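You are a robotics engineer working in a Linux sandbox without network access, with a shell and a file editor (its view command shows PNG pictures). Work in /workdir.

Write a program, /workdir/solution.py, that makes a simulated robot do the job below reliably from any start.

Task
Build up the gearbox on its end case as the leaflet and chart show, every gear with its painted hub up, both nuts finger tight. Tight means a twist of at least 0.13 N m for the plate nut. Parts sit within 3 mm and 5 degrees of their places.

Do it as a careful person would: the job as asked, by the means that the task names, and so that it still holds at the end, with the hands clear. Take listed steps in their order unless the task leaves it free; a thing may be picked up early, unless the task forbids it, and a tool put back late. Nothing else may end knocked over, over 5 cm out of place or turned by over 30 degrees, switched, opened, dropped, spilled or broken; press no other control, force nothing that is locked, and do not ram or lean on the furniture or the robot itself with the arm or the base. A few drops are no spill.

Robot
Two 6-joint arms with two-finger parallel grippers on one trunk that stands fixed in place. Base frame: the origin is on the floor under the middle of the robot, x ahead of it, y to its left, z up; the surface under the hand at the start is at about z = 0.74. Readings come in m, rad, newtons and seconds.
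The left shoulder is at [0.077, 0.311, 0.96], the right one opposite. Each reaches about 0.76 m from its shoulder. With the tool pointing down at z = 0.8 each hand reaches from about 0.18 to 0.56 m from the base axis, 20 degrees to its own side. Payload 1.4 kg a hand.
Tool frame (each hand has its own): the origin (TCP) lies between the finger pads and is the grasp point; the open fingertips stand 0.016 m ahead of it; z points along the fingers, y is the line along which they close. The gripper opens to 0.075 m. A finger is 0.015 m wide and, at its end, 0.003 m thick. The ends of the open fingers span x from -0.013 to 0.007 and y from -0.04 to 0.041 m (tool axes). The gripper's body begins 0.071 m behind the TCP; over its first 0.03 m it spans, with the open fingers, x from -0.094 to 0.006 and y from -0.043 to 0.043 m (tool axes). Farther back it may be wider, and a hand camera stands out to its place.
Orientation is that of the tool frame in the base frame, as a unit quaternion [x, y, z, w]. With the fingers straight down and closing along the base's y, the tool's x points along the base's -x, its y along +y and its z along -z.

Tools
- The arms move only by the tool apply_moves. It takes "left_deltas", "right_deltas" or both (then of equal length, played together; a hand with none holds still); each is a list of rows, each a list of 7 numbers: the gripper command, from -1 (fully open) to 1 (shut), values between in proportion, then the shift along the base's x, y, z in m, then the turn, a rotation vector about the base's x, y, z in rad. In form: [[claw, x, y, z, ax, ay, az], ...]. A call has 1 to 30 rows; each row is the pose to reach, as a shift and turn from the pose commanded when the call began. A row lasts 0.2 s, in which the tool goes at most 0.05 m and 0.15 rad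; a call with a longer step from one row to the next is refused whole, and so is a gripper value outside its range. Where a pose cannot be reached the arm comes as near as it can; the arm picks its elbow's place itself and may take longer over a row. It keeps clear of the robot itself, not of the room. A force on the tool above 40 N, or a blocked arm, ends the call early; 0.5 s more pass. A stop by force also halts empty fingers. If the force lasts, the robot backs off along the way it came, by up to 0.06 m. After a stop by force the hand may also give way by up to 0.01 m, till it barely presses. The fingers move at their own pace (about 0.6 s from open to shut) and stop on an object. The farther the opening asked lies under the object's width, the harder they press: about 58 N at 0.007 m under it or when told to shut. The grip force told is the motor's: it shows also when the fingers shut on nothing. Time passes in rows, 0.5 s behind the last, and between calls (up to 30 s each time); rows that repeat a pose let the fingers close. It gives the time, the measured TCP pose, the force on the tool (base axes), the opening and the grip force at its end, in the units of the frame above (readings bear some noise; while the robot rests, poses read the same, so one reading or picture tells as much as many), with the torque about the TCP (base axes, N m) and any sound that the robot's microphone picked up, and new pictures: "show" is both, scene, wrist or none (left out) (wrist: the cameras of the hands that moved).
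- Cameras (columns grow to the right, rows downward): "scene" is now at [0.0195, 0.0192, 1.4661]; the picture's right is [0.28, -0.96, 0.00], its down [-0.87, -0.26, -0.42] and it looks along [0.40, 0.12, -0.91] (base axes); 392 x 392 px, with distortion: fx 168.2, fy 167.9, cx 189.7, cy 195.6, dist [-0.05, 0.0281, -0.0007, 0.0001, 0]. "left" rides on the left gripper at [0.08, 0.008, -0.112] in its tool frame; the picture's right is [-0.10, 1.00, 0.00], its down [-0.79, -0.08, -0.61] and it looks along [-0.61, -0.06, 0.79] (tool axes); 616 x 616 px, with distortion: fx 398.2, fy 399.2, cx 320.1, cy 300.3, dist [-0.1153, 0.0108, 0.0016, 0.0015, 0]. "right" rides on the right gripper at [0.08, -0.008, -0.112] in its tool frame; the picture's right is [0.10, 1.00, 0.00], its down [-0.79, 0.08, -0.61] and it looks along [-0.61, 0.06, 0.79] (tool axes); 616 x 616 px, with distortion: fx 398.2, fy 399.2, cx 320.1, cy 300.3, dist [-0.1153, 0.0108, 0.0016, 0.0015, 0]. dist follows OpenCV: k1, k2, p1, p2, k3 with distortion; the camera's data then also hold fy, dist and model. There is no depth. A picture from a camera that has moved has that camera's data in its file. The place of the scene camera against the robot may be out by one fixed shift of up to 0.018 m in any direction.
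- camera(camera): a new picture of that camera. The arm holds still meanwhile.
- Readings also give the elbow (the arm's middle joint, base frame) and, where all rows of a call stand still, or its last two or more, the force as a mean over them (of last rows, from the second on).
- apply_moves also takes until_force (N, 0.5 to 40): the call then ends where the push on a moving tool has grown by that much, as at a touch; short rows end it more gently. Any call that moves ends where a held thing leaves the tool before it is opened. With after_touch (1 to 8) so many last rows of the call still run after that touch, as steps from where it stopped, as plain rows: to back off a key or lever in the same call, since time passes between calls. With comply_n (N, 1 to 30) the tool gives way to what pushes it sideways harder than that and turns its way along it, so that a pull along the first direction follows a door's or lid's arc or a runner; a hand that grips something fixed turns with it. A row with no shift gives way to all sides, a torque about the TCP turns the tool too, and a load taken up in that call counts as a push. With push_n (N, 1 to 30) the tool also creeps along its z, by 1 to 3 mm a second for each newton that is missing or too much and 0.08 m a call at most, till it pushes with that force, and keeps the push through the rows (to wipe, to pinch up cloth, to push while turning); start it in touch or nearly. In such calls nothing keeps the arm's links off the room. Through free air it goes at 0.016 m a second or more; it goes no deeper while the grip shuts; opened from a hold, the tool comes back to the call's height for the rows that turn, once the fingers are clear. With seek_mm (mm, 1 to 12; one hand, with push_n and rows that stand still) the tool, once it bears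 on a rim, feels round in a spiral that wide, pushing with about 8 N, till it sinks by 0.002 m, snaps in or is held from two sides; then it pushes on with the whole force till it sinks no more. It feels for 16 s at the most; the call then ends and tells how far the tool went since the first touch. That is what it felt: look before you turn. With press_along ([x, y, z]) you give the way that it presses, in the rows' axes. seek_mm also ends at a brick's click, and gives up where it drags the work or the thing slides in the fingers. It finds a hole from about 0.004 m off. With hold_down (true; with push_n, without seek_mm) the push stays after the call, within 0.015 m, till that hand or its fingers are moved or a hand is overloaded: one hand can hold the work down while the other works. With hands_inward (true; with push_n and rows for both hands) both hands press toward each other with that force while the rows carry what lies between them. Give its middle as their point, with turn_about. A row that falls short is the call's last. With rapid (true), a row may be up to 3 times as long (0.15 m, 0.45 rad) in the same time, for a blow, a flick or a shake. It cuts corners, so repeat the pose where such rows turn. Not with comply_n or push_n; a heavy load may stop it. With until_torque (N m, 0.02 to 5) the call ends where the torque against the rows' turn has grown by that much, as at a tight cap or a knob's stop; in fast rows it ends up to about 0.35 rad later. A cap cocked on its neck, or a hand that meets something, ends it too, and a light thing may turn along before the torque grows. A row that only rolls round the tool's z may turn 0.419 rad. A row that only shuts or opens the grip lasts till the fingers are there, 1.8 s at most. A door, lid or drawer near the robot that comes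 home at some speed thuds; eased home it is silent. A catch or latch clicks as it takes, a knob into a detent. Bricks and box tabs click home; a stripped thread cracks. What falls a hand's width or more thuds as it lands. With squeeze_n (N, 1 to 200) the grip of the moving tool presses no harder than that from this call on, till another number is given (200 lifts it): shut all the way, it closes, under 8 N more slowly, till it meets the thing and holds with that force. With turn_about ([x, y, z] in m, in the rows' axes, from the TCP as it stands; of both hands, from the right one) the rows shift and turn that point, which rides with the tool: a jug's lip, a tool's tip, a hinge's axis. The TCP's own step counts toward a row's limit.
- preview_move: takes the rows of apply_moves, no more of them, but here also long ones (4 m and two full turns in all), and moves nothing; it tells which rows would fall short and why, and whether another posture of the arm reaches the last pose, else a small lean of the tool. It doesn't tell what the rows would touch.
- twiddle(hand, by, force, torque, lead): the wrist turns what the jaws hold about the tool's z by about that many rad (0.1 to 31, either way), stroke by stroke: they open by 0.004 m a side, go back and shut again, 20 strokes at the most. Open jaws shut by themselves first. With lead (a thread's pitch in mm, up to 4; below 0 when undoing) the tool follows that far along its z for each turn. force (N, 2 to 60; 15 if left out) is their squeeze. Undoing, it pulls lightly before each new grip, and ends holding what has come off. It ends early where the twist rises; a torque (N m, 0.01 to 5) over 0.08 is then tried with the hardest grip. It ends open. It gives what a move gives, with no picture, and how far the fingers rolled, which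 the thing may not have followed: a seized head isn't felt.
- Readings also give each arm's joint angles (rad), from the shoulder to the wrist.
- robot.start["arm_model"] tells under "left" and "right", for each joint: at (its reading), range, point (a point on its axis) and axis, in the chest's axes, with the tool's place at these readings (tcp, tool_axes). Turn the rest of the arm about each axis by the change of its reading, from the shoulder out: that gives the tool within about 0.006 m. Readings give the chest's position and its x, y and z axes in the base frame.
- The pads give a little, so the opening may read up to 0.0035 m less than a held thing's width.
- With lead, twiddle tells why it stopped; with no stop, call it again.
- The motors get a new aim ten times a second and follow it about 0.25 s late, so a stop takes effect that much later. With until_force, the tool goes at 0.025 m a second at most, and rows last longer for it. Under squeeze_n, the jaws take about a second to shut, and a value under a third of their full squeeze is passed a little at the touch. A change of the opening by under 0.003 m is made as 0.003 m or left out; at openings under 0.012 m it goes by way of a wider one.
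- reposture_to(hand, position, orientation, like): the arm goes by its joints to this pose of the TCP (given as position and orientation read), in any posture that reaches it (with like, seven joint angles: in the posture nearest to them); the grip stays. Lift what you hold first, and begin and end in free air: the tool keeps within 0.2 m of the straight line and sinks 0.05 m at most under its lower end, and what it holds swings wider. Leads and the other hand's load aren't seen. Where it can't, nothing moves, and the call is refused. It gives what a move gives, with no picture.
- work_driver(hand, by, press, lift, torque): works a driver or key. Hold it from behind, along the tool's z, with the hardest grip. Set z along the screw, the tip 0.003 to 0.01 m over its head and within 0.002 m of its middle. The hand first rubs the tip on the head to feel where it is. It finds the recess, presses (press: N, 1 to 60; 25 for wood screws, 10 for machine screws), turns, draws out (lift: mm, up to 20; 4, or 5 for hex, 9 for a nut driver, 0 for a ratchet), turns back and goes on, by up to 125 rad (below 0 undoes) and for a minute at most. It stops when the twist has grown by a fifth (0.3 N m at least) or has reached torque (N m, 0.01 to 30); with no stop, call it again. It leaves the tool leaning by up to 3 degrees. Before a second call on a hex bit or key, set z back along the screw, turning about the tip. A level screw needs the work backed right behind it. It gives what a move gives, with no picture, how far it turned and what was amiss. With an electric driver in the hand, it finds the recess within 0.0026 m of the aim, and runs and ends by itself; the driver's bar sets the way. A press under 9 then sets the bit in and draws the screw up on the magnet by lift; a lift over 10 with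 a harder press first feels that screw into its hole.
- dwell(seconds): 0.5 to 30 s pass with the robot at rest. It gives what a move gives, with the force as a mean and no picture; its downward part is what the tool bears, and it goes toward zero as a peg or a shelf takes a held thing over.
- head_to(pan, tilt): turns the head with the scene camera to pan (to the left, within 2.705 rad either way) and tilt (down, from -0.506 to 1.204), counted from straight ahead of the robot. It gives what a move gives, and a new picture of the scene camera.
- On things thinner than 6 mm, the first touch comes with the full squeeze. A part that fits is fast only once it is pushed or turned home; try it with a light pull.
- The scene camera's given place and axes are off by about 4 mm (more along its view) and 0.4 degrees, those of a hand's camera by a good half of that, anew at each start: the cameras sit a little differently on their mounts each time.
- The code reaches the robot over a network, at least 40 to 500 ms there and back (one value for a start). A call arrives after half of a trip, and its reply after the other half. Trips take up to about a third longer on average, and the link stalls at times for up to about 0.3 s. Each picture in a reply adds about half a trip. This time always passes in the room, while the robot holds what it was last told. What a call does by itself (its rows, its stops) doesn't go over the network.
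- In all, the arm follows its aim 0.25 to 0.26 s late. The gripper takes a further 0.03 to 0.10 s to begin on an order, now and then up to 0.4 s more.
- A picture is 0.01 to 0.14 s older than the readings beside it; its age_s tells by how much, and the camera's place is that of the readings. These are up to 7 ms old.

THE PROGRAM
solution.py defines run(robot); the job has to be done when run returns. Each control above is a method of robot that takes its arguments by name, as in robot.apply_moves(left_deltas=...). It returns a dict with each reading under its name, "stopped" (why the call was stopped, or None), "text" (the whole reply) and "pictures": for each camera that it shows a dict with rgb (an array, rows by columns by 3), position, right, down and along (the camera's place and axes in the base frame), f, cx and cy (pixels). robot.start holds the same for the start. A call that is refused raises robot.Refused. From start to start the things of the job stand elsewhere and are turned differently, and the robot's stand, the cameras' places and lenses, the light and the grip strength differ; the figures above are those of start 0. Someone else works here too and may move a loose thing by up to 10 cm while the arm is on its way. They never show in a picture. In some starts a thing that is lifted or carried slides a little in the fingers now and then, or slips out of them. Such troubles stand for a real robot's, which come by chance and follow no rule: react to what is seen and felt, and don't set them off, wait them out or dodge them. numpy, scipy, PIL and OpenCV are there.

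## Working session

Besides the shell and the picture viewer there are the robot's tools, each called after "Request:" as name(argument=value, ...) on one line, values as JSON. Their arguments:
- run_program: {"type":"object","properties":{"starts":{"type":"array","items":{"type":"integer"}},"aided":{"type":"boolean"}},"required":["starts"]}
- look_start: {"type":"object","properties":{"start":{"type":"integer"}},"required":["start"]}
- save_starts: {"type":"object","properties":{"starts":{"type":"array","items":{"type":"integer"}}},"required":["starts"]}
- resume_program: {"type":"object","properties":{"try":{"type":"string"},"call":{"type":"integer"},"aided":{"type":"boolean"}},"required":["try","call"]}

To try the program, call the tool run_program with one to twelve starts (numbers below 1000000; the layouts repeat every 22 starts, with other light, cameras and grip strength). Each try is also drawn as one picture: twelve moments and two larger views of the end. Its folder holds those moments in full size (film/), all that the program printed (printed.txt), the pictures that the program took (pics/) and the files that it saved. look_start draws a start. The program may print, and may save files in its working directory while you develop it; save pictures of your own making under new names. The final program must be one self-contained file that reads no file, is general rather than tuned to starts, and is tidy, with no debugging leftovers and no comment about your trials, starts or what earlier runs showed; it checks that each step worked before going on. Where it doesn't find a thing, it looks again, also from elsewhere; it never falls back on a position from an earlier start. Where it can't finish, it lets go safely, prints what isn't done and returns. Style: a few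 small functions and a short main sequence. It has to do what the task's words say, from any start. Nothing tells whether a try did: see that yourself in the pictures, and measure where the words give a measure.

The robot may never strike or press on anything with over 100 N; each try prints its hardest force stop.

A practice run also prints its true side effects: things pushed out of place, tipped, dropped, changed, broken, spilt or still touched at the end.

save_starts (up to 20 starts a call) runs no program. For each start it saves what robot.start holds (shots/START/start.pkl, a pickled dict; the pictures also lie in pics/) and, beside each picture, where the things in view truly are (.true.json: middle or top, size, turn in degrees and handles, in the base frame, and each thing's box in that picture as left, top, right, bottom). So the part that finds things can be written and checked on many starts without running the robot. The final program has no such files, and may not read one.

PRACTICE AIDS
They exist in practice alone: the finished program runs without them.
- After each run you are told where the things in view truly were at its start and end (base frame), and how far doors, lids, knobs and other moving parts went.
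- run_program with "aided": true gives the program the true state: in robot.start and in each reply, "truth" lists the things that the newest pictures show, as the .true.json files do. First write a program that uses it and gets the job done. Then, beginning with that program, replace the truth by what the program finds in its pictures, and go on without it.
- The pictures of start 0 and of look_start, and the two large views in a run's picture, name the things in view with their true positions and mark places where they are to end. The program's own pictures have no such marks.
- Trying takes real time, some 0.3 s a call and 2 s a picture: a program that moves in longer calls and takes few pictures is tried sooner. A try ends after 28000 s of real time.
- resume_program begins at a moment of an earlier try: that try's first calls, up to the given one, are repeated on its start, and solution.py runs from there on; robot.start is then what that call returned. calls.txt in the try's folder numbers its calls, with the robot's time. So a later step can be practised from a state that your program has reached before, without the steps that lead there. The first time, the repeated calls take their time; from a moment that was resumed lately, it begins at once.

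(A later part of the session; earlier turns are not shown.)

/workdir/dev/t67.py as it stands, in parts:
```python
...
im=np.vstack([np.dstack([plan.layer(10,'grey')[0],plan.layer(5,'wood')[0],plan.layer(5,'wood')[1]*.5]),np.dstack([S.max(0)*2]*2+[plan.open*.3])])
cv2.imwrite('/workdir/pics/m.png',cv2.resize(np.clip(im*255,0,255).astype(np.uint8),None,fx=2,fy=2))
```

Request:
run_program(starts=[151,153])

```text
start 151: the program ran to its end; ended at 1825 s after 689 calls; force stops 1, the hardest at 40 N; side effects: none; picture: runs/078_start151/film.png
truly, at the start (base frame, m): eighteen tooth gear middle [0.524, 0.38, 0.75], turned -89.0 degrees; forty tooth gear middle [0.507, 0.71, 0.75], turned 48.0 degrees; twenty-three tooth gear middle [0.396, 0.602, 0.75], turned -66.0 degrees; spacer sleeve middle [0.523, -0.068, 0.745], turned 99.0 degrees; synchro hub middle [0.584, -0.175, 0.745], turned 110.0 degrees; twenty-three tooth gear middle [0.304, 0.401, 0.75], turned -11.0 degrees; thirty-five tooth gear middle [0.291, 0.492, 0.75], turned 34.0 degrees; spacer sleeve middle [0.585, -0.336, 0.745], turned -15.0 degrees; spacer sleeve middle [0.25, -0.267, 0.745], turned 133.0 degrees; twenty-seven tooth gear middle [0.303, 0.597, 0.75], turned 81.0 degrees; thirty-one tooth gear middle [0.425, 0.495, 0.75], turned 103.0 degrees; spacer sleeve middle [0.516, -0.014, 0.745], turned -86.0 degrees; synchro hub middle [0.566, 0.092, 0.745], turned 4.0 degrees; thirty-one tooth gear middle [0.552, 0.307, 0.75], turned -8.0 degrees; twenty-seven tooth gear middle [0.439, 0.399, 0.75], turned -176.0 degrees; sealed bearing middle [0.33, -0.128, 0.746], turned -148.0 degrees
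truly, at the end (base frame, m): eighteen tooth gear middle [0.4, 0.239, 0.78], turned -101.0 degrees; forty tooth gear middle [0.4, 0.181, 0.78], turned 11.0 degrees; twenty-three tooth gear middle [0.365, 0.259, 0.78], turned -105.0 degrees; synchro hub middle [0.4, 0.181, 0.855], turned 105.0 degrees; twenty-three tooth gear middle [0.4, 0.239, 0.81], turned -50.0 degrees; thirty-five tooth gear middle [0.4, 0.181, 0.81], turned -8.0 degrees; twenty-seven tooth gear middle [0.4, 0.239, 0.84], turned -1.0 degrees; thirty-one tooth gear middle [0.4, 0.181, 0.84], turned 65.0 degrees; synchro hub middle [0.4, 0.181, 0.795], turned -55.0 degrees; thirty-one tooth gear middle [0.4, 0.239, 0.87], turned -11.0 degrees; twenty-seven tooth gear middle [0.4, 0.181, 0.87], turned 149.0 degrees; sealed bearing middle [0.4, 0.181, 0.886], turned -110.0 degrees; sealed bearing middle [0.4, 0.239, 0.886], turned 72.0 degrees; bearing plate middle [0.399, 0.21, 0.888], turned -90.0 degrees; plate nut middle [0.4, 0.302, 0.899], turned 79.0 degrees; plate nut middle [0.4, 0.118, 0.899], turned -49.0 degrees
  ! 187 stopped in row 1 (left hand): the force on the tool passed its limit at 40 N (the readings
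Trying again: the brass hub cannot be brought to its place in this hold
Trying again: the green gear is not where it seemed to be
  ! 507 stopped in row 5 (right hand): the held thing left the tool; the commanded pose is now the
Trying again: the nut was not gripped well
built 20 t 1824.5

start 153: the program ran to its end; ended at 1615 s after 596 calls; force stops 0; side effects: none; picture: runs/078_start153/film.png
truly, at the start (base frame, m): eighteen tooth gear middle [0.594, 0.417, 0.75], turned 70.0 degrees; twenty-three tooth gear middle [0.455, 0.629, 0.75], turned -57.0 degrees; spacer sleeve middle [0.487, -0.288, 0.745], turned -33.0 degrees; synchro hub middle [0.379, 0.004, 0.745], turned -131.0 degrees; twenty-three tooth gear middle [0.272, 0.366, 0.75], turned -19.0 degrees; thirty-five tooth gear middle [0.414, 0.499, 0.75], turned 19.0 degrees; spacer sleeve middle [0.307, -0.092, 0.745], turned -85.0 degrees; spacer sleeve middle [0.464, -0.141, 0.745], turned -16.0 degrees; twenty-seven tooth gear middle [0.271, 0.55, 0.75], turned 54.0 degrees; thirty-one tooth gear middle [0.51, 0.444, 0.75], turned -99.0 degrees; spacer sleeve middle [0.44, -0.066, 0.745], turned -179.0 degrees; synchro hub middle [0.283, 0.052, 0.745], turned 46.0 degrees; thirty-one tooth gear middle [0.553, 0.273, 0.75], turned 119.0 degrees; twenty-seven tooth gear middle [0.417, 0.392, 0.75], turned 158.0 degrees; sealed bearing middle [0.593, -0.223, 0.746], turned 12.0 degrees; sealed bearing middle [0.379, -0.221, 0.746], turned -93.0 degrees
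truly, at the end (base frame, m): eighteen tooth gear middle [0.4, 0.239, 0.78], turned 58.0 degrees; forty tooth gear middle [0.4, 0.181, 0.78], turned -56.0 degrees; twenty-three tooth gear middle [0.364, 0.259, 0.78], turned -113.0 degrees; twenty-three tooth gear middle [0.4, 0.239, 0.81], turned -93.0 degrees; thirty-five tooth gear middle [0.4, 0.181, 0.81], turned -10.0 degrees; twenty-seven tooth gear middle [0.4, 0.181, 0.87], turned -32.0 degrees; thirty-one tooth gear middle [0.4, 0.181, 0.84], turned -124.0 degrees; synchro hub middle [0.4, 0.181, 0.855], turned 68.0 degrees; thirty-one tooth gear middle [0.4, 0.239, 0.87], turned 134.0 degrees; twenty-seven tooth gear middle [0.4, 0.239, 0.84], turned 111.0 degrees; sealed bearing middle [0.4, 0.239, 0.886], turned 56.0 degrees; sealed bearing middle [0.4, 0.181, 0.886], turned -54.0 degrees; bearing plate middle [0.399, 0.21, 0.888], turned 90.0 degrees; plate nut middle [0.4, 0.302, 0.899], turned -40.0 degrees; plate nut middle [0.4, 0.118, 0.899], turned -127.0 degrees
built 20 t 1614.7
```

```bash
cd /workdir && cp dev/final_077.txt solution.py
```

```text
(no output)
```

```bash
cd /workdir && L=runs/078_start151/log.txt; n=$(grep -n '^187 ' $L | cut -d: -f1); sed -n "$((n-22)),$((n+10))p" $L | cut -c1-330; echo ....; n=$(grep -n '^507 ' $L | cut -d: -f1); sed -n "$((n-12)),$((n+26))p" $L | cut -c1-200
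```

```text
#    poise [-0.6  0.8  9.3] [ 1.7  1.9 -1.8 -5.6 -4.1 -2.1]
177 506.8 apply_moves {'left_deltas': 6, 'show': 'none'} None []
#    at [ 0.7  0.3 -4.7  5.6 16.8  3. ]
178 513.4 apply_moves {'left_deltas': 29, 'show': 'none'} None []
#    on [  0.1   1.5 -11.1   4.2   1.5   4.8] [3.4, -1.0, -1.9]
179 516.3 apply_moves {'left_deltas': 10, 'show': 'none'} None []
#    low [-0.1  0.4 -0.8  4.2  0.3  1.4] [-0.1, 1.0, -0.1]
180 517.8 apply_moves {'left_deltas': 3, 'show': 'wrist'} None []
#    seat 0.98 [ 0.4  0.8 -0.3 -0.  -0.   0. ]
181 520.0 apply_moves {'left_deltas': 6, 'show': 'none'} None []
#   > green gear left True cost 0.3 [20.  48.1] [323.2 592.8]
#   room 20
182 524.7 apply_moves {'left_deltas': 18, 'show': 'wrist'} None []
#    loc 103 [ 0.2 -0.5  0.1 -0.6  0.5 -2.5]
#    see 1.00 green gear [-0.   0.  -0.3  0.  -0.  -0. ]
183 526.9 apply_moves {'left_deltas': 5, 'show': 'none'} None []
184 529.5 apply_moves {'left_deltas': 9, 'show': 'none'} None []
#    poise [ 0.2  2.4 13.6] [ 2.7  1.6  0.  -5.4 -4.1 -1.9]
185 532.0 apply_moves {'left_deltas': 9, 'show': 'none'} None []
#    poise [-1.1  1.6 12.7] [ 3.7  2.4 -1.1 -3.1 -4.8 -1.1]
186 534.0 apply_moves {'left_deltas': 6, 'show': 'none'} None []
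#    landed [ 1.2  1.6  1.4  1.9 -3.7 -0.2]
187 535.0 apply_moves {'left_deltas': 3, 'show': 'none', 'squeeze_n': 100} stopped in row 1 (left hand): the force on the tool passed its limit at 40 N (the readings are from after the stop); the commanded pose is now the measured one ['stopped in row 1 (left hand): the force on the tool passed its limit at 40 N (the readings ar
#    down [ 2.6  1.4  1.6  0.7 -8.4 -1.3] width 28.8 [0.0, -0.3, 0.7]
188 537.5 apply_moves {'left_deltas': 8, 'show': 'none'} None []
189 538.5 reposture_to {'hand': 'left', 'position': [0.31537715176655545, 0.5904260965785847, 0.9794176090125091], 'like': [-0.8595330307290604, 0.28196019387703125, 0.0, 1.502797494088791, 1.006663164887868, 1.5546486359693008, 0.026938118796799373], 'orientation': [-0.4210237061918899, 0.8901318461724897, 0.06316591587602413, 
#   room 20
190 542.0 apply_moves {'left_deltas': 14, 'show': 'none'} None []
191 544.6 apply_moves {'left_deltas': 9, 'show': 'wrist'} None []
#    held 0.90 [-0.6  0.2  0.   4.1  1.1 -1.5]
#    case 0.87 [-0.9  0.3  0.5  0.7  1.  -2.5]
192 547.5 apply_moves {'left_deltas': 9, 'show': 'none'} None []
#    poise [0.2 0.7 9.5] [ 4.4  0.2  1.5 -5.7 -4.3 -0.2]
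....
#    loc 110 [ 0.3  0.9  0.6  1.4 -1.8  1.3]
#    see 0.83 nut [  1.1   0.   -0.1  -0.   -0.  346.8]
502 1344.5 apply_moves {'right_deltas': 8, 'show': 'none'} None []
503 1347.1 apply_moves {'right_deltas': 9, 'show': 'none'} None []
#    poise [-0.1  1.6 12. ] [ 3.8  0.3  3.5 -5.1 -4.3  2. ]
504 1349.1 apply_moves {'right_deltas': 6, 'show': 'none'} None []
#    landed [ 0.4  3.6 -0.5  5.9 -3.4  3.7]
505 1350.6 apply_moves {'right_deltas': 3, 'show': 'none', 'squeeze_n': 100} None []
#    down [ 1.   3.7  0.1  7.  -5.   1.9] width 16.0 [-4.9, -0.7, 2.4]
#    stand nut [298.9  98.  761.2] [30.4 59. ]
#   room 20
506 1357.4 apply_moves {'right_deltas': 25, 'show': 'none'} None []
507 1359.7 apply_moves {'right_deltas': 9, 'show': 'none'} stopped in row 5 (right hand): the held thing left the tool; the commanded pose is now the measured one ['stopped in row 5 (right hand): the 
508 1361.7 apply_moves {'right_deltas': 6, 'show': 'none'} None []
509 1363.2 apply_moves {'right_deltas': 3, 'show': 'none'} None []
510 1364.6 apply_moves {'right_deltas': 3, 'show': 'none'} None []
#   > nut left True cost 1.3 [ 25. -47.] [305.8  97.6]
511 1366.7 apply_moves {'right_deltas': 6, 'show': 'none'} None []
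512 1367.7 reposture_to {'hand': 'right', 'position': [0.29299594442741594, 0.10904661233859708, 0.9820818823656611], 'like': [1.0349886344087236, 0.3938930344836131, 0.0, 1.408253024944429, 0.7489808
#   room 20
513 1372.1 apply_moves {'right_deltas': 18, 'show': 'none'} None []
514 1373.3 apply_moves {'left_deltas': 2, 'show': 'none'} None []
515 1374.3 reposture_to {'hand': 'left', 'position': [0.23477622910790352, 0.5119034466890519, 1.0051910916766111], 'like': [-0.8027189994182836, 0.1493197663316774, 0.0, 1.5625390773426275, 1.4355926
#   room 20
516 1378.7 apply_moves {'left_deltas': 18, 'show': 'wrist'} None []
#    loc 68 [ 0.7  0.5  0.2  0.3 -2.3  1.2]
#    see 0.90 nut [ 10.2  16.6   1.6  -0.   -0.  154.7]
#   > nut right False cost 2.2 [-20.  155.8] [316.  114.2]
#   room 20
517 1386.0 apply_moves {'left_deltas': 18, 'show': 'none'} None []
518 1387.2 apply_moves {'right_deltas': 2, 'show': 'none'} None []
519 1388.2 reposture_to {'hand': 'right', 'position': [0.258570453099661, -0.3328208004357335, 1.0031330188110668], 'like': [-0.14597788489985727, -0.16711988743206618, 0.0, 1.875848954526078, 1.35951
#   room 19
520 1395.3 apply_moves {'right_deltas': 30, 'show': 'wrist'} None []
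#    loc 13 [ 0.8  0.3  0.4  1.3 -1.1 -0.7]
#    see 0.83 nut [ 0.9 -1.7 -0.1 -0.  -0.  -9.5]
521 1398.6 apply_moves {'right_deltas': 5, 'show': 'none'} None []
522 1400.8 apply_moves {'right_deltas': 7, 'show': 'none'} None []
523 1402.8 apply_moves {'right_deltas': 6, 'show': 'none'} None []
```

```bash
cd /workdir && cmp solution.py dev/final_077.txt && echo same && grep -c "open(\|pickle\|imwrite\|truth" solution.py
```

```text
same
0
```

Request:
run_program(starts=[42,43,156,157,158,159,160,161,162,163])

```text
start 42: the program ran to its end; ended at 1601 s after 661 calls; force stops 0; side effects: none; picture: runs/079_start42/film.png
truly, at the start (base frame, m): eighteen tooth gear middle [0.654, 0.407, 0.75], turned -125.0 degrees; twenty-three tooth gear middle [0.53, 0.532, 0.75], turned 102.0 degrees; spacer sleeve middle [0.695, -0.323, 0.745], turned 164.0 degrees; synchro hub middle [0.35, 0.026, 0.745], turned 13.0 degrees; twenty-three tooth gear middle [0.355, 0.305, 0.75], turned 31.0 degrees; thirty-five tooth gear middle [0.405, 0.399, 0.75], turned 22.0 degrees; spacer sleeve middle [0.583, -0.429, 0.745], turned -178.0 degrees; spacer sleeve middle [0.483, -0.281, 0.745], turned 15.0 degrees; twenty-seven tooth gear middle [0.41, 0.524, 0.75], turned -116.0 degrees; thirty-one tooth gear middle [0.537, 0.415, 0.75], turned 133.0 degrees; spacer sleeve middle [0.572, -0.347, 0.745], turned -22.0 degrees; synchro hub middle [0.475, -0.161, 0.745], turned -27.0 degrees; thirty-one tooth gear middle [0.642, 0.301, 0.75], turned -31.0 degrees; twenty-seven tooth gear middle [0.549, 0.312, 0.75], turned 152.0 degrees; sealed bearing middle [0.394, -0.202, 0.746], turned -95.0 degrees; sealed bearing middle [0.412, -0.3, 0.746],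 turned 117.0 degrees
truly, at the end (base frame, m): eighteen tooth gear middle [0.5, 0.139, 0.78], turned -147.0 degrees; forty tooth gear middle [0.5, 0.081, 0.78], turned -9.0 degrees; twenty-three tooth gear middle [0.465, 0.16, 0.78], turned 65.0 degrees; synchro hub middle [0.5, 0.081, 0.795], turned -11.0 degrees; twenty-three tooth gear middle [0.5, 0.139, 0.81], turned 30.0 degrees; thirty-five tooth gear middle [0.5, 0.081, 0.81], turned 11.0 degrees; spacer sleeve middle [0.5, 0.139, 0.795], turned 85.0 degrees; twenty-seven tooth gear middle [0.5, 0.139, 0.84], turned -176.0 degrees; thirty-one tooth gear middle [0.5, 0.081, 0.84], turned 109.0 degrees; synchro hub middle [0.5, 0.081, 0.855], turned 2.0 degrees; thirty-one tooth gear middle [0.5, 0.139, 0.87], turned -51.0 degrees; twenty-seven tooth gear middle [0.5, 0.081, 0.87], turned 124.0 degrees; sealed bearing middle [0.5, 0.081, 0.886], turned -64.0 degrees; sealed bearing middle [0.5, 0.139, 0.886], turned 168.0 degrees; bearing plate middle [0.5, 0.11, 0.888], turned 90.0 degrees; plate nut middle [0.5, 0.202, 0.899], turned -52.0 degrees
The gearbox is built and both nuts are tight.

start 43: the program ran to its end; ended at 1562 s after 609 calls; force stops 0; side effects: none; picture: runs/079_start43/film.png
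truly, at the start (base frame, m): eighteen tooth gear middle [0.594, 0.417, 0.75], turned 70.0 degrees; twenty-three tooth gear middle [0.455, 0.629, 0.75], turned -57.0 degrees; spacer sleeve middle [0.487, -0.288, 0.745], turned -33.0 degrees; synchro hub middle [0.379, 0.004, 0.745], turned -131.0 degrees; twenty-three tooth gear middle [0.272, 0.366, 0.75], turned -19.0 degrees; thirty-five tooth gear middle [0.414, 0.499, 0.75], turned 19.0 degrees; spacer sleeve middle [0.307, -0.092, 0.745], turned -85.0 degrees; spacer sleeve middle [0.464, -0.141, 0.745], turned -16.0 degrees; twenty-seven tooth gear middle [0.271, 0.55, 0.75], turned 54.0 degrees; thirty-one tooth gear middle [0.51, 0.444, 0.75], turned -99.0 degrees; spacer sleeve middle [0.44, -0.066, 0.745], turned -179.0 degrees; synchro hub middle [0.283, 0.052, 0.745], turned 46.0 degrees; thirty-one tooth gear middle [0.553, 0.273, 0.75], turned 119.0 degrees; twenty-seven tooth gear middle [0.417, 0.392, 0.75], turned 158.0 degrees; sealed bearing middle [0.593, -0.223, 0.746], turned 12.0 degrees; sealed bearing middle [0.379, -0.221, 0.746], turned -93.0 degrees
truly, at the end (base frame, m): eighteen tooth gear middle [0.4, 0.239, 0.78], turned 59.0 degrees; forty tooth gear middle [0.4, 0.181, 0.78], turned -61.0 degrees; twenty-three tooth gear middle [0.364, 0.259, 0.78], turned -80.0 degrees; twenty-three tooth gear middle [0.4, 0.239, 0.81], turned -97.0 degrees; thirty-five tooth gear middle [0.4, 0.181, 0.81], turned -9.0 degrees; twenty-seven tooth gear middle [0.4, 0.181, 0.87], turned -32.0 degrees; thirty-one tooth gear middle [0.4, 0.181, 0.84], turned -124.0 degrees; synchro hub middle [0.4, 0.181, 0.855], turned 68.0 degrees; thirty-one tooth gear middle [0.4, 0.239, 0.87], turned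 134.0 degrees; twenty-seven tooth gear middle [0.4, 0.239, 0.84], turned 112.0 degrees; sealed bearing middle [0.4, 0.239, 0.886], turned 53.0 degrees; sealed bearing middle [0.4, 0.181, 0.886], turned -54.0 degrees; bearing plate middle [0.4, 0.21, 0.888], turned 90.0 degrees; plate nut middle [0.4, 0.302, 0.899], turned -39.0 degrees; plate nut middle [0.4, 0.118, 0.899], turned -154.0 degrees
Trying again: the sleeve was not gripped well
Trying again: the sleeve slipped out
The gearbox is built and both nuts are tight.

start 156: the program ran to its end; ended at 1683 s after 638 calls; force stops 0; side effects: none; picture: runs/079_start156/film.png
truly, at the start (base frame, m): eighteen tooth gear middle [0.667, 0.381, 0.75], turned -109.0 degrees; forty tooth gear middle [0.604, 0.468, 0.75], turned -90.0 degrees; twenty-three tooth gear middle [0.479, 0.456, 0.75], turned 66.0 degrees; synchro hub middle [0.543, -0.334, 0.745], turned 161.0 degrees; twenty-three tooth gear middle [0.365, 0.173, 0.75], turned -6.0 degrees; thirty-five tooth gear middle [0.394, 0.353, 0.75], turned 41.0 degrees; spacer sleeve middle [0.351, -0.268, 0.745], turned -160.0 degrees; spacer sleeve middle [0.472, -0.351, 0.745], turned 68.0 degrees; twenty-seven tooth gear middle [0.357, 0.456, 0.75], turned 75.0 degrees; thirty-one tooth gear middle [0.556, 0.362, 0.75], turned 88.0 degrees; spacer sleeve middle [0.341, -0.051, 0.745], turned 70.0 degrees; synchro hub middle [0.633, -0.268, 0.745], turned -98.0 degrees; thirty-one tooth gear middle [0.687, 0.209, 0.75], turned -39.0 degrees; twenty-seven tooth gear middle [0.578, 0.244, 0.75], turned 155.0 degrees; sealed bearing middle [0.409, -0.352, 0.746], turned 149.0 degrees; sealed bearing middle [0.45, -0.23, 0.746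], turned 84.0 degrees
truly, at the end (base frame, m): eighteen tooth gear middle [0.5, 0.089, 0.78], turned -124.0 degrees; forty tooth gear middle [0.5, 0.031, 0.78], turned -101.0 degrees; twenty-three tooth gear middle [0.465, 0.109, 0.78], turned 29.0 degrees; synchro hub middle [0.5, 0.031, 0.795], turned -126.0 degrees; twenty-three tooth gear middle [0.5, 0.089, 0.81], turned 13.0 degrees; thirty-five tooth gear middle [0.5, 0.031, 0.81], turned 36.0 degrees; twenty-seven tooth gear middle [0.5, 0.031, 0.87], turned 15.0 degrees; thirty-one tooth gear middle [0.5, 0.031, 0.84], turned 72.0 degrees; synchro hub middle [0.5, 0.031, 0.855], turned -56.0 degrees; thirty-one tooth gear middle [0.5, 0.089, 0.87], turned -56.0 degrees; twenty-seven tooth gear middle [0.5, 0.089, 0.84], turned 135.0 degrees; sealed bearing middle [0.5, 0.089, 0.886], turned -159.0 degrees; sealed bearing middle [0.5, 0.031, 0.886], turned 112.0 degrees; bearing plate middle [0.5, 0.059, 0.888], turned 90.0 degrees; plate nut middle [0.5, -0.032, 0.899], turned 45.0 degrees; plate nut middle [0.5, 0.152, 0.899], turned -120.0 degrees
Trying again: the sleeve cannot be brought to its place in this hold
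The gearbox is built and both nuts are tight.

start 157: the program ran to its end; ended at 1794 s after 648 calls; force stops 0; side effects: none; picture: runs/079_start157/film.png
truly, at the start (base frame, m): eighteen tooth gear middle [0.677, 0.279, 0.75], turned -100.0 degrees; forty tooth gear middle [0.608, 0.517, 0.75], turned 58.0 degrees; twenty-three tooth gear middle [0.498, 0.561, 0.75], turned -61.0 degrees; spacer sleeve middle [0.496, -0.074, 0.745], turned 110.0 degrees; synchro hub middle [0.532, -0.258, 0.745], turned -105.0 degrees; twenty-three tooth gear middle [0.434, 0.281, 0.75], turned -118.0 degrees; thirty-five tooth gear middle [0.401, 0.377, 0.75], turned 33.0 degrees; spacer sleeve middle [0.356, -0.101, 0.745], turned 82.0 degrees; spacer sleeve middle [0.358, 0.043, 0.745], turned 150.0 degrees; twenty-seven tooth gear middle [0.384, 0.479, 0.75], turned 57.0 degrees; thirty-one tooth gear middle [0.558, 0.402, 0.75], turned 116.0 degrees; spacer sleeve middle [0.355, -0.382, 0.745], turned 8.0 degrees; synchro hub middle [0.529, -0.369, 0.745], turned -134.0 degrees; thirty-one tooth gear middle [0.692, 0.157, 0.75], turned -165.0 degrees; twenty-seven tooth gear middle [0.569, 0.303, 0.75], turned 174.0 degrees; sealed bearing middle [0.381, -0.226, 0.746], turned -178.0 degrees
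truly, at the end (base frame, m): eighteen tooth gear middle [0.5, 0.139, 0.78], turned -109.0 degrees; forty tooth gear middle [0.5, 0.081, 0.78], turned 33.0 degrees; twenty-three tooth gear middle [0.5, 0.139, 0.81], turned -108.0 degrees; synchro hub middle [0.5, 0.081, 0.855], turned -61.0 degrees; twenty-three tooth gear middle [0.464, 0.159, 0.78], turned -125.0 degrees; thirty-five tooth gear middle [0.5, 0.081, 0.81], turned 23.0 degrees; spacer sleeve middle [0.5, 0.139, 0.795], turned 120.0 degrees; twenty-seven tooth gear middle [0.5, 0.081, 0.87], turned 2.0 degrees; thirty-one tooth gear middle [0.5, 0.081, 0.84], turned 100.0 degrees; synchro hub middle [0.5, 0.081, 0.795], turned -110.0 degrees; thirty-one tooth gear middle [0.5, 0.139, 0.87], turned -171.0 degrees; twenty-seven tooth gear middle [0.5, 0.139, 0.84], turned 146.0 degrees; sealed bearing middle [0.5, 0.081, 0.886], turned -146.0 degrees; sealed bearing middle [0.5, 0.139, 0.886], turned 128.0 degrees; bearing plate middle [0.499, 0.111, 0.888], turned 90.0 degrees; plate nut middle [0.5, 0.018, 0.899], turned 168.0 degrees
Trying again: the brass hub cannot be brought to its place in this hold
Trying again: the brass hub cannot be brought to its place in this hold
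The gearbox is built and both nuts are tight.

start 158: the program ran to its end; ended at 1601 s after 659 calls; force stops 0; side effects: none; picture: runs/079_start158/film.png
truly, at the start (base frame, m): eighteen tooth gear middle [0.67, 0.36, 0.75], turned 179.0 degrees; forty tooth gear middle [0.593, 0.623, 0.75], turned 120.0 degrees; twenty-three tooth gear middle [0.403, 0.645, 0.75], turned -18.0 degrees; spacer sleeve middle [0.306, 0.113, 0.745], turned 47.0 degrees; twenty-three tooth gear middle [0.3, 0.371, 0.75], turned 53.0 degrees; thirty-five tooth gear middle [0.334, 0.507, 0.75], turned 138.0 degrees; spacer sleeve middle [0.517, -0.2, 0.745], turned -11.0 degrees; twenty-seven tooth gear middle [0.324, 0.642, 0.75], turned 81.0 degrees; thirty-one tooth gear middle [0.451, 0.489, 0.75], turned 84.0 degrees; spacer sleeve middle [0.378, -0.09, 0.745], turned -139.0 degrees; synchro hub middle [0.314, -0.201, 0.745], turned -173.0 degrees; thirty-one tooth gear middle [0.594, 0.247, 0.75], turned 168.0 degrees; twenty-seven tooth gear middle [0.501, 0.388, 0.75], turned -104.0 degrees; sealed bearing middle [0.342, -0.28, 0.746], turned -89.0 degrees; sealed bearing middle [0.443, -0.094, 0.746], turned -126.0 degrees; bearing plate middle [0.482, 0.023, 0.745], turned 0.0 degrees
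truly, at the end (base frame, m): eighteen tooth gear middle [0.45, 0.239, 0.78], turned 167.0 degrees; forty tooth gear middle [0.45, 0.181, 0.78], turned 95.0 degrees; twenty-three tooth gear middle [0.414, 0.259, 0.78], turned -63.0 degrees; synchro hub middle [0.45, 0.181, 0.795], turned -143.0 degrees; twenty-three tooth gear middle [0.45, 0.239, 0.81], turned -5.0 degrees; thirty-five tooth gear middle [0.45, 0.181, 0.81], turned 99.0 degrees; twenty-seven tooth gear middle [0.45, 0.239, 0.84], turned -5.0 degrees; thirty-one tooth gear middle [0.45, 0.181, 0.84], turned 47.0 degrees; synchro hub middle [0.45, 0.181, 0.855], turned -163.0 degrees; thirty-one tooth gear middle [0.45, 0.239, 0.87], turned -166.0 degrees; twenty-seven tooth gear middle [0.45, 0.181, 0.87], turned -134.0 degrees; sealed bearing middle [0.45, 0.239, 0.886], turned -38.0 degrees; sealed bearing middle [0.45, 0.181, 0.886], turned -96.0 degrees; bearing plate middle [0.45, 0.21, 0.888], turned -90.0 degrees; plate nut middle [0.45, 0.302, 0.899], turned -160.0 degrees; plate nut middle [0.45, 0.118, 0.899], turned -127.0 degrees
Trying again: the plate slipped out
The gearbox is built and both nuts are tight.

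start 159: the program ran to its end; ended at 1697 s after 691 calls; force stops 0; side effects: none; picture: runs/079_start159/film.png
truly, at the start (base frame, m): forty tooth gear middle [0.592, 0.655, 0.75], turned -43.0 degrees; twenty-three tooth gear middle [0.472, 0.578, 0.75], turned -64.0 degrees; spacer sleeve middle [0.371, 0.046, 0.745], turned -57.0 degrees; synchro hub middle [0.389, -0.131, 0.745], turned -152.0 degrees; twenty-three tooth gear middle [0.412, 0.355, 0.75], turned 179.0 degrees; thirty-five tooth gear middle [0.411, 0.46, 0.75], turned -72.0 degrees; spacer sleeve middle [0.414, -0.368, 0.745], turned 43.0 degrees; spacer sleeve middle [0.709, -0.2, 0.745], turned -138.0 degrees; twenty-seven tooth gear middle [0.381, 0.562, 0.75], turned -51.0 degrees; thirty-one tooth gear middle [0.6, 0.445, 0.75], turned 69.0 degrees; spacer sleeve middle [0.705, -0.311, 0.745], turned 179.0 degrees; synchro hub middle [0.358, -0.293, 0.745], turned -141.0 degrees; thirty-one tooth gear middle [0.673, 0.335, 0.75], turned -18.0 degrees; twenty-seven tooth gear middle [0.544, 0.362, 0.75], turned 179.0 degrees; sealed bearing middle [0.588, -0.151, 0.746], turned -78.0 degrees; sealed bearing middle [0.543, -0.233, 0.746], turned 174.0 degrees
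truly, at the end (base frame, m): eighteen tooth gear middle [0.5, 0.189, 0.78], turned -77.0 degrees; forty tooth gear middle [0.5, 0.131, 0.78], turned -81.0 degrees; twenty-three tooth gear middle [0.465, 0.209, 0.78], turned -104.0 degrees; synchro hub middle [0.5, 0.131, 0.795], turned -171.0 degrees; twenty-three tooth gear middle [0.5, 0.189, 0.81], turned 154.0 degrees; thirty-five tooth gear middle [0.5, 0.131, 0.81], turned -99.0 degrees; twenty-seven tooth gear middle [0.5, 0.188, 0.84], turned -127.0 degrees; thirty-one tooth gear middle [0.5, 0.131, 0.84], turned 48.0 degrees; synchro hub middle [0.5, 0.131, 0.855], turned -95.0 degrees; thirty-one tooth gear middle [0.5, 0.189, 0.87], turned -36.0 degrees; twenty-seven tooth gear middle [0.5, 0.131, 0.87], turned 150.0 degrees; sealed bearing middle [0.5, 0.189, 0.886], turned -40.0 degrees; sealed bearing middle [0.5, 0.131, 0.886], turned -122.0 degrees; bearing plate middle [0.5, 0.16, 0.888], turned -90.0 degrees; plate nut middle [0.5, 0.068, 0.899], turned -128.0 degrees; plate nut middle [0.5, 0.252, 0.899], turned 73.0 degrees
Trying again: the sleeve was not gripped well
The gearbox is built and both nuts are tight.

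start 160: the program ran to its end; ended at 1692 s after 596 calls; force stops 0; side effects: none; picture: runs/079_start160/film.png
truly, at the start (base frame, m): eighteen tooth gear middle [0.442, 0.552, 0.75], turned 156.0 degrees; forty tooth gear middle [0.282, 0.72, 0.75], turned -113.0 degrees; twenty-three tooth gear middle [0.357, 0.512, 0.75], turned 105.0 degrees; spacer sleeve middle [0.55, 0.098, 0.745], turned 18.0 degrees; synchro hub middle [0.567, -0.283, 0.745], turned -80.0 degrees; twenty-three tooth gear middle [0.272, 0.348, 0.75], turned 20.0 degrees; thirty-five tooth gear middle [0.255, 0.498, 0.75], turned -69.0 degrees; spacer sleeve middle [0.303, -0.096, 0.745], turned 84.0 degrees; spacer sleeve middle [0.259, -0.168, 0.745], turned 173.0 degrees; twenty-seven tooth gear middle [0.322, 0.613, 0.75], turned 100.0 degrees; thirty-one tooth gear middle [0.53, 0.396, 0.75], turned 64.0 degrees; spacer sleeve middle [0.612, -0.127, 0.745], turned -158.0 degrees; synchro hub middle [0.492, -0.094, 0.745], turned 109.0 degrees; thirty-one tooth gear middle [0.56, 0.174, 0.75], turned 21.0 degrees; twenty-seven tooth gear middle [0.421, 0.43, 0.75], turned 133.0 degrees; sealed bearing middle [0.481, -0.174, 0.746], turned -3.0 degrees
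truly, at the end (base frame, m): eighteen tooth gear middle [0.4, 0.239, 0.78], turned 115.0 degrees; forty tooth gear middle [0.4, 0.181, 0.78], turned -168.0 degrees; twenty-three tooth gear middle [0.365, 0.26, 0.78], turned 57.0 degrees; synchro hub middle [0.4, 0.181, 0.855], turned -28.0 degrees; twenty-three tooth gear middle [0.4, 0.239, 0.81], turned -54.0 degrees; thirty-five tooth gear middle [0.4, 0.181, 0.81], turned -145.0 degrees; twenty-seven tooth gear middle [0.4, 0.239, 0.84], turned 25.0 degrees; thirty-one tooth gear middle [0.4, 0.181, 0.84], turned 51.0 degrees; synchro hub middle [0.4, 0.181, 0.795], turned 74.0 degrees; thirty-one tooth gear middle [0.4, 0.239, 0.87], turned 44.0 degrees; twenty-seven tooth gear middle [0.4, 0.181, 0.87], turned 95.0 degrees; sealed bearing middle [0.4, 0.239, 0.886], turned 26.0 degrees; sealed bearing middle [0.4, 0.181, 0.886], turned 37.0 degrees; bearing plate middle [0.4, 0.21, 0.888], turned -90.0 degrees; plate nut middle [0.4, 0.118, 0.899], turned 119.0 degrees; plate nut middle [0.4, 0.302, 0.899], turned 81.0 degrees
Trying again: the brass hub slipped out
The gearbox is built and both nuts are tight.

start 161: the program ran to its end; ended at 1592 s after 634 calls; force stops 0; side effects: none; picture: runs/079_start161/film.png
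truly, at the start (base frame, m): eighteen tooth gear middle [0.625, 0.402, 0.75], turned 149.0 degrees; forty tooth gear middle [0.633, 0.612, 0.75], turned 158.0 degrees; twenty-three tooth gear middle [0.512, 0.587, 0.75], turned -38.0 degrees; spacer sleeve middle [0.378, 0.188, 0.745], turned -80.0 degrees; synchro hub middle [0.547, -0.319, 0.745], turned -75.0 degrees; twenty-three tooth gear middle [0.447, 0.35, 0.75], turned -11.0 degrees; thirty-five tooth gear middle [0.417, 0.458, 0.75], turned 11.0 degrees; spacer sleeve middle [0.373, 0.053, 0.745], turned 117.0 degrees; spacer sleeve middle [0.354, -0.218, 0.745], turned -139.0 degrees; twenty-seven tooth gear middle [0.366, 0.575, 0.75], turned 92.0 degrees; thirty-one tooth gear middle [0.544, 0.448, 0.75], turned 100.0 degrees; spacer sleeve middle [0.396, -0.125, 0.745], turned -115.0 degrees; synchro hub middle [0.711, 0.093, 0.745], turned 132.0 degrees; thirty-one tooth gear middle [0.653, 0.292, 0.75], turned 120.0 degrees; twenty-seven tooth gear middle [0.543, 0.341, 0.75], turned 164.0 degrees; sealed bearing middle [0.33, -0.144, 0.746], turned 98.0 degrees
truly, at the end (base frame, m): eighteen tooth gear middle [0.5, 0.189, 0.78], turned 57.0 degrees; forty tooth gear middle [0.5, 0.131, 0.78], turned 129.0 degrees; twenty-three tooth gear middle [0.5, 0.189, 0.81], turned -79.0 degrees; synchro hub middle [0.5, 0.131, 0.795], turned -79.0 degrees; twenty-three tooth gear middle [0.464, 0.209, 0.78], turned -22.0 degrees; thirty-five tooth gear middle [0.5, 0.131, 0.81], turned -11.0 degrees; twenty-seven tooth gear middle [0.5, 0.189, 0.84], turned 12.0 degrees; thirty-one tooth gear middle [0.5, 0.131, 0.84], turned 77.0 degrees; synchro hub middle [0.5, 0.131, 0.855], turned 121.0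 degrees; thirty-one tooth gear middle [0.5, 0.189, 0.87], turned 114.0 degrees; twenty-seven tooth gear middle [0.5, 0.131, 0.87], turned 138.0 degrees; sealed bearing middle [0.5, 0.189, 0.886], turned 127.0 degrees; sealed bearing middle [0.5, 0.131, 0.886], turned -110.0 degrees; bearing plate middle [0.5, 0.16, 0.888], turned -90.0 degrees; plate nut middle [0.5, 0.068, 0.899], turned 111.0 degrees; plate nut middle [0.5, 0.252, 0.899], turned 135.0 degrees
The gearbox is built and both nuts are tight.

start 162: the program ran to its end; ended at 1532 s after 634 calls; force stops 0; side effects: none; picture: runs/079_start162/film.png
truly, at the start (base frame, m): eighteen tooth gear middle [0.582, 0.22, 0.75], turned 62.0 degrees; forty tooth gear middle [0.644, 0.413, 0.75], turned -104.0 degrees; twenty-three tooth gear middle [0.524, 0.423, 0.75], turned -44.0 degrees; spacer sleeve middle [0.449, -0.456, 0.745], turned -121.0 degrees; synchro hub middle [0.569, -0.42, 0.745], turned -167.0 degrees; twenty-three tooth gear middle [0.355, 0.176, 0.75], turned 33.0 degrees; thirty-five tooth gear middle [0.397, 0.303, 0.75], turned 107.0 degrees; spacer sleeve middle [0.405, -0.315, 0.745], turned -75.0 degrees; spacer sleeve middle [0.717, -0.224, 0.745], turned 3.0 degrees; twenty-seven tooth gear middle [0.421, 0.426, 0.75], turned 104.0 degrees; thirty-one tooth gear middle [0.583, 0.311, 0.75], turned -4.0 degrees; spacer sleeve middle [0.482, -0.321, 0.745], turned -50.0 degrees; synchro hub middle [0.368, -0.011, 0.745], turned -100.0 degrees; thirty-one tooth gear middle [0.653, -0.072, 0.75], turned -87.0 degrees; twenty-seven tooth gear middle [0.507, 0.215, 0.75], turned 23.0 degrees; sealed bearing middle [0.344, -0.251, 0.746], turned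 25.0 degrees
truly, at the end (base frame, m): eighteen tooth gear middle [0.5, 0.038, 0.78], turned -13.0 degrees; forty tooth gear middle [0.5, -0.019, 0.78], turned -114.0 degrees; twenty-three tooth gear middle [0.464, 0.06, 0.78], turned -76.0 degrees; synchro hub middle [0.5, -0.019, 0.795], turned -77.0 degrees; twenty-three tooth gear middle [0.5, 0.038, 0.81], turned 28.0 degrees; thirty-five tooth gear middle [0.5, -0.019, 0.81], turned 107.0 degrees; twenty-seven tooth gear middle [0.5, -0.019, 0.87], turned 47.0 degrees; thirty-one tooth gear middle [0.5, -0.019, 0.84], turned -19.0 degrees; spacer sleeve middle [0.5, 0.039, 0.795], turned -34.0 degrees; synchro hub middle [0.5, -0.019, 0.855], turned -96.0 degrees; thirty-one tooth gear middle [0.5, 0.039, 0.87], turned -72.0 degrees; twenty-seven tooth gear middle [0.5, 0.039, 0.84], turned 2.0 degrees; sealed bearing middle [0.5, -0.019, 0.886], turned 48.0 degrees; sealed bearing middle [0.5, 0.039, 0.886], turned 28.0 degrees; bearing plate middle [0.5, 0.01, 0.888], turned -90.0 degrees; plate nut middle [0.5, -0.082, 0.899], turned -14.0 degrees
The gearbox is built and both nuts are tight.

start 163: the program ran to its end; ended at 1662 s after 687 calls; force stops 0; side effects: none; picture: runs/079_start163/film.png
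truly, at the start (base frame, m): eighteen tooth gear middle [0.688, 0.424, 0.75], turned -87.0 degrees; forty tooth gear middle [0.62, 0.515, 0.75], turned 107.0 degrees; twenty-three tooth gear middle [0.488, 0.517, 0.75], turned 113.0 degrees; spacer sleeve middle [0.502, -0.068, 0.745], turned -82.0 degrees; synchro hub middle [0.651, -0.283, 0.745], turned 39.0 degrees; twenty-three tooth gear middle [0.378, 0.297, 0.75], turned 25.0 degrees; thirty-five tooth gear middle [0.415, 0.394, 0.75], turned 166.0 degrees; spacer sleeve middle [0.569, -0.231, 0.745], turned -140.0 degrees; spacer sleeve middle [0.347, -0.185, 0.745], turned -106.0 degrees; twenty-seven tooth gear middle [0.412, 0.55, 0.75], turned 89.0 degrees; thirty-one tooth gear middle [0.635, 0.342, 0.75], turned 73.0 degrees; spacer sleeve middle [0.4, -0.423, 0.745], turned 67.0 degrees; synchro hub middle [0.463, -0.307, 0.745], turned 111.0 degrees; thirty-one tooth gear middle [0.647, 0.18, 0.75], turned -163.0 degrees; twenty-seven tooth gear middle [0.54, 0.341, 0.75], turned 172.0 degrees; sealed bearing middle [0.367, 0.082, 0.746], turned 42.0 degrees
truly, at the end (base frame, m): eighteen tooth gear middle [0.5, 0.139, 0.78], turned -103.0 degrees; forty tooth gear middle [0.5, 0.081, 0.78], turned 91.0 degrees; twenty-three tooth gear middle [0.465, 0.16, 0.78], turned 80.0 degrees; synchro hub middle [0.5, 0.081, 0.795], turned 42.0 degrees; twenty-three tooth gear middle [0.5, 0.139, 0.81], turned 13.0 degrees; thirty-five tooth gear middle [0.5, 0.081, 0.81], turned 154.0 degrees; twenty-seven tooth gear middle [0.5, 0.081, 0.87], turned 26.0 degrees; thirty-one tooth gear middle [0.5, 0.081, 0.84], turned 62.0 degrees; synchro hub middle [0.5, 0.081, 0.855], turned 154.0 degrees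; thirty-one tooth gear middle [0.5, 0.139, 0.87], turned -157.0 degrees; twenty-seven tooth gear middle [0.5, 0.139, 0.84], turned 140.0 degrees; sealed bearing middle [0.5, 0.081, 0.886], turned 51.0 degrees; sealed bearing middle [0.5, 0.139, 0.886], turned 96.0 degrees; bearing plate middle [0.5, 0.11, 0.888], turned -90.0 degrees; plate nut middle [0.5, 0.018, 0.899], turned 42.0 degrees; plate nut middle [0.5, 0.202, 0.899], turned -53.0 degrees
Trying again: the red gear is not where it seemed to be
Trying again: the brass hub cannot be brought to its place in this hold
Trying again: the brass hub cannot be brought to its place in this hold
Trying again: the nut cannot be brought to its place in this hold
The gearbox is built and both nuts are tight.
```

```bash
cd /workdir && cmp solution.py dev/final_077.txt && echo same; cat runs/077_start*/printed.txt runs/079_start*/printed.txt | sed -E 's/the (lying )?(white |red |green |yellow |orange |blue )?(gear|brass hub|sleeve|bearing|nut|plate)/PART/' | sort | uniq -c; grep -l slipped runs/07[79]_start*/printed.txt; python - <<'E'
import cv2,numpy as np
ims=[]
for r,s in [(79,n) for n in (42,43,*range(156,164))]+[(77,146),(77,152),(77,155),(77,151),(77,153)]:
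    im=cv2.imread(f'/workdir/runs/0{r}_start{s}/film.png')[600:,:640]
    im=cv2.resize(im[110:290,200:460],None,fx=1.5,fy=1.5,interpolation=cv2.INTER_CUBIC); cv2.putText(im,str(s),(5,24),0,.8,(0,0,255),2); ims.append(im)
cv2.imwrite('/workdir/pics/m0.png',np.vstack([np.hstack(ims[i:i+5]) for i in range(0,15,5)]))
import glob
ims=[]
for r,s in [(79,n) for n in (42,43,*range(156,164))]+[(77,146),(77,152),(77,155),(77,151),(77,153)]:
    im=cv2.imread(sorted(glob.glob(f'/workdir/runs/0{r}_start{s}/film/*'))[-1]); h,w=im.shape[:2]
    im=im[int(.3*h):int(.72*h),int(.26*w):int(.72*w)]
    im=cv2.resize(im,(600,342),interpolation=cv2.INTER_CUBIC); cv2.putText(im,str(s),(5,24),0,.8,(0,0,255),2); ims.append(im)
cv2.imwrite('/workdir/pics/m.png',np.vstack([np.hstack(ims[i:i+3]) for i in range(0,15,3)]))
E
```

```text
same
     22 The gearbox is built and both nuts are tight.
     12 Trying again: PART cannot be brought to its place in this hold
      5 Trying again: PART is not where it seemed to be
      5 Trying again: PART slipped out
      4 Trying again: PART was not gripped well
      2 Trying again: the left arm has no free way
runs/077_start153/printed.txt
runs/079_start158/printed.txt
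runs/079_start160/printed.txt
runs/079_start43/printed.txt
```

View /workdir/pics/m.png

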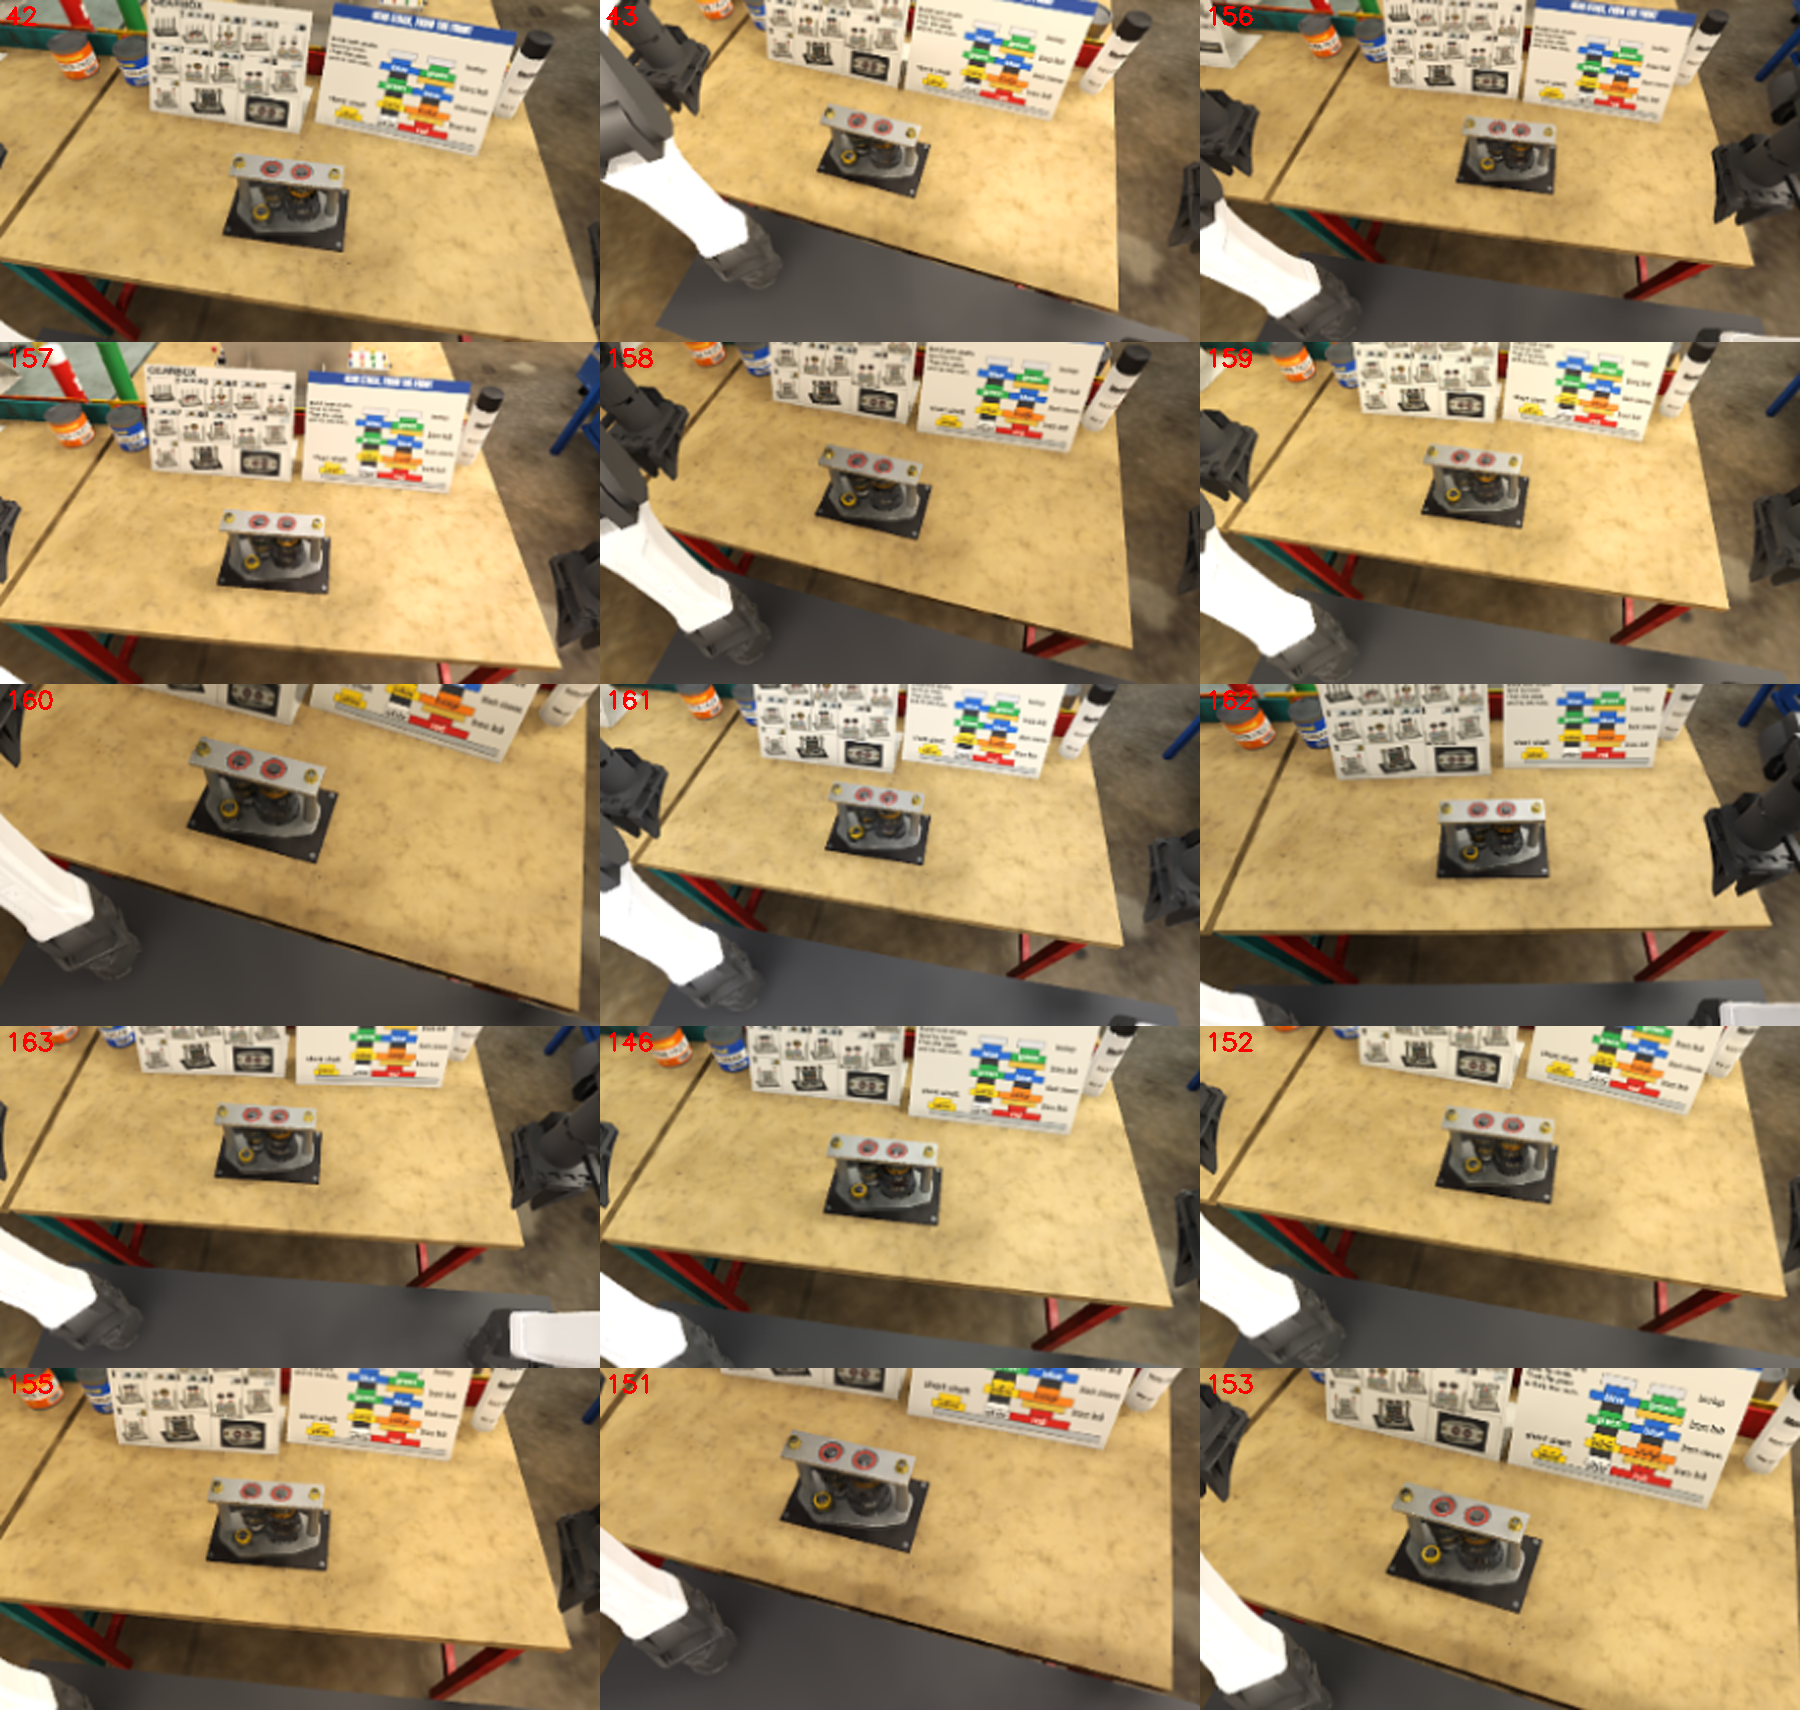

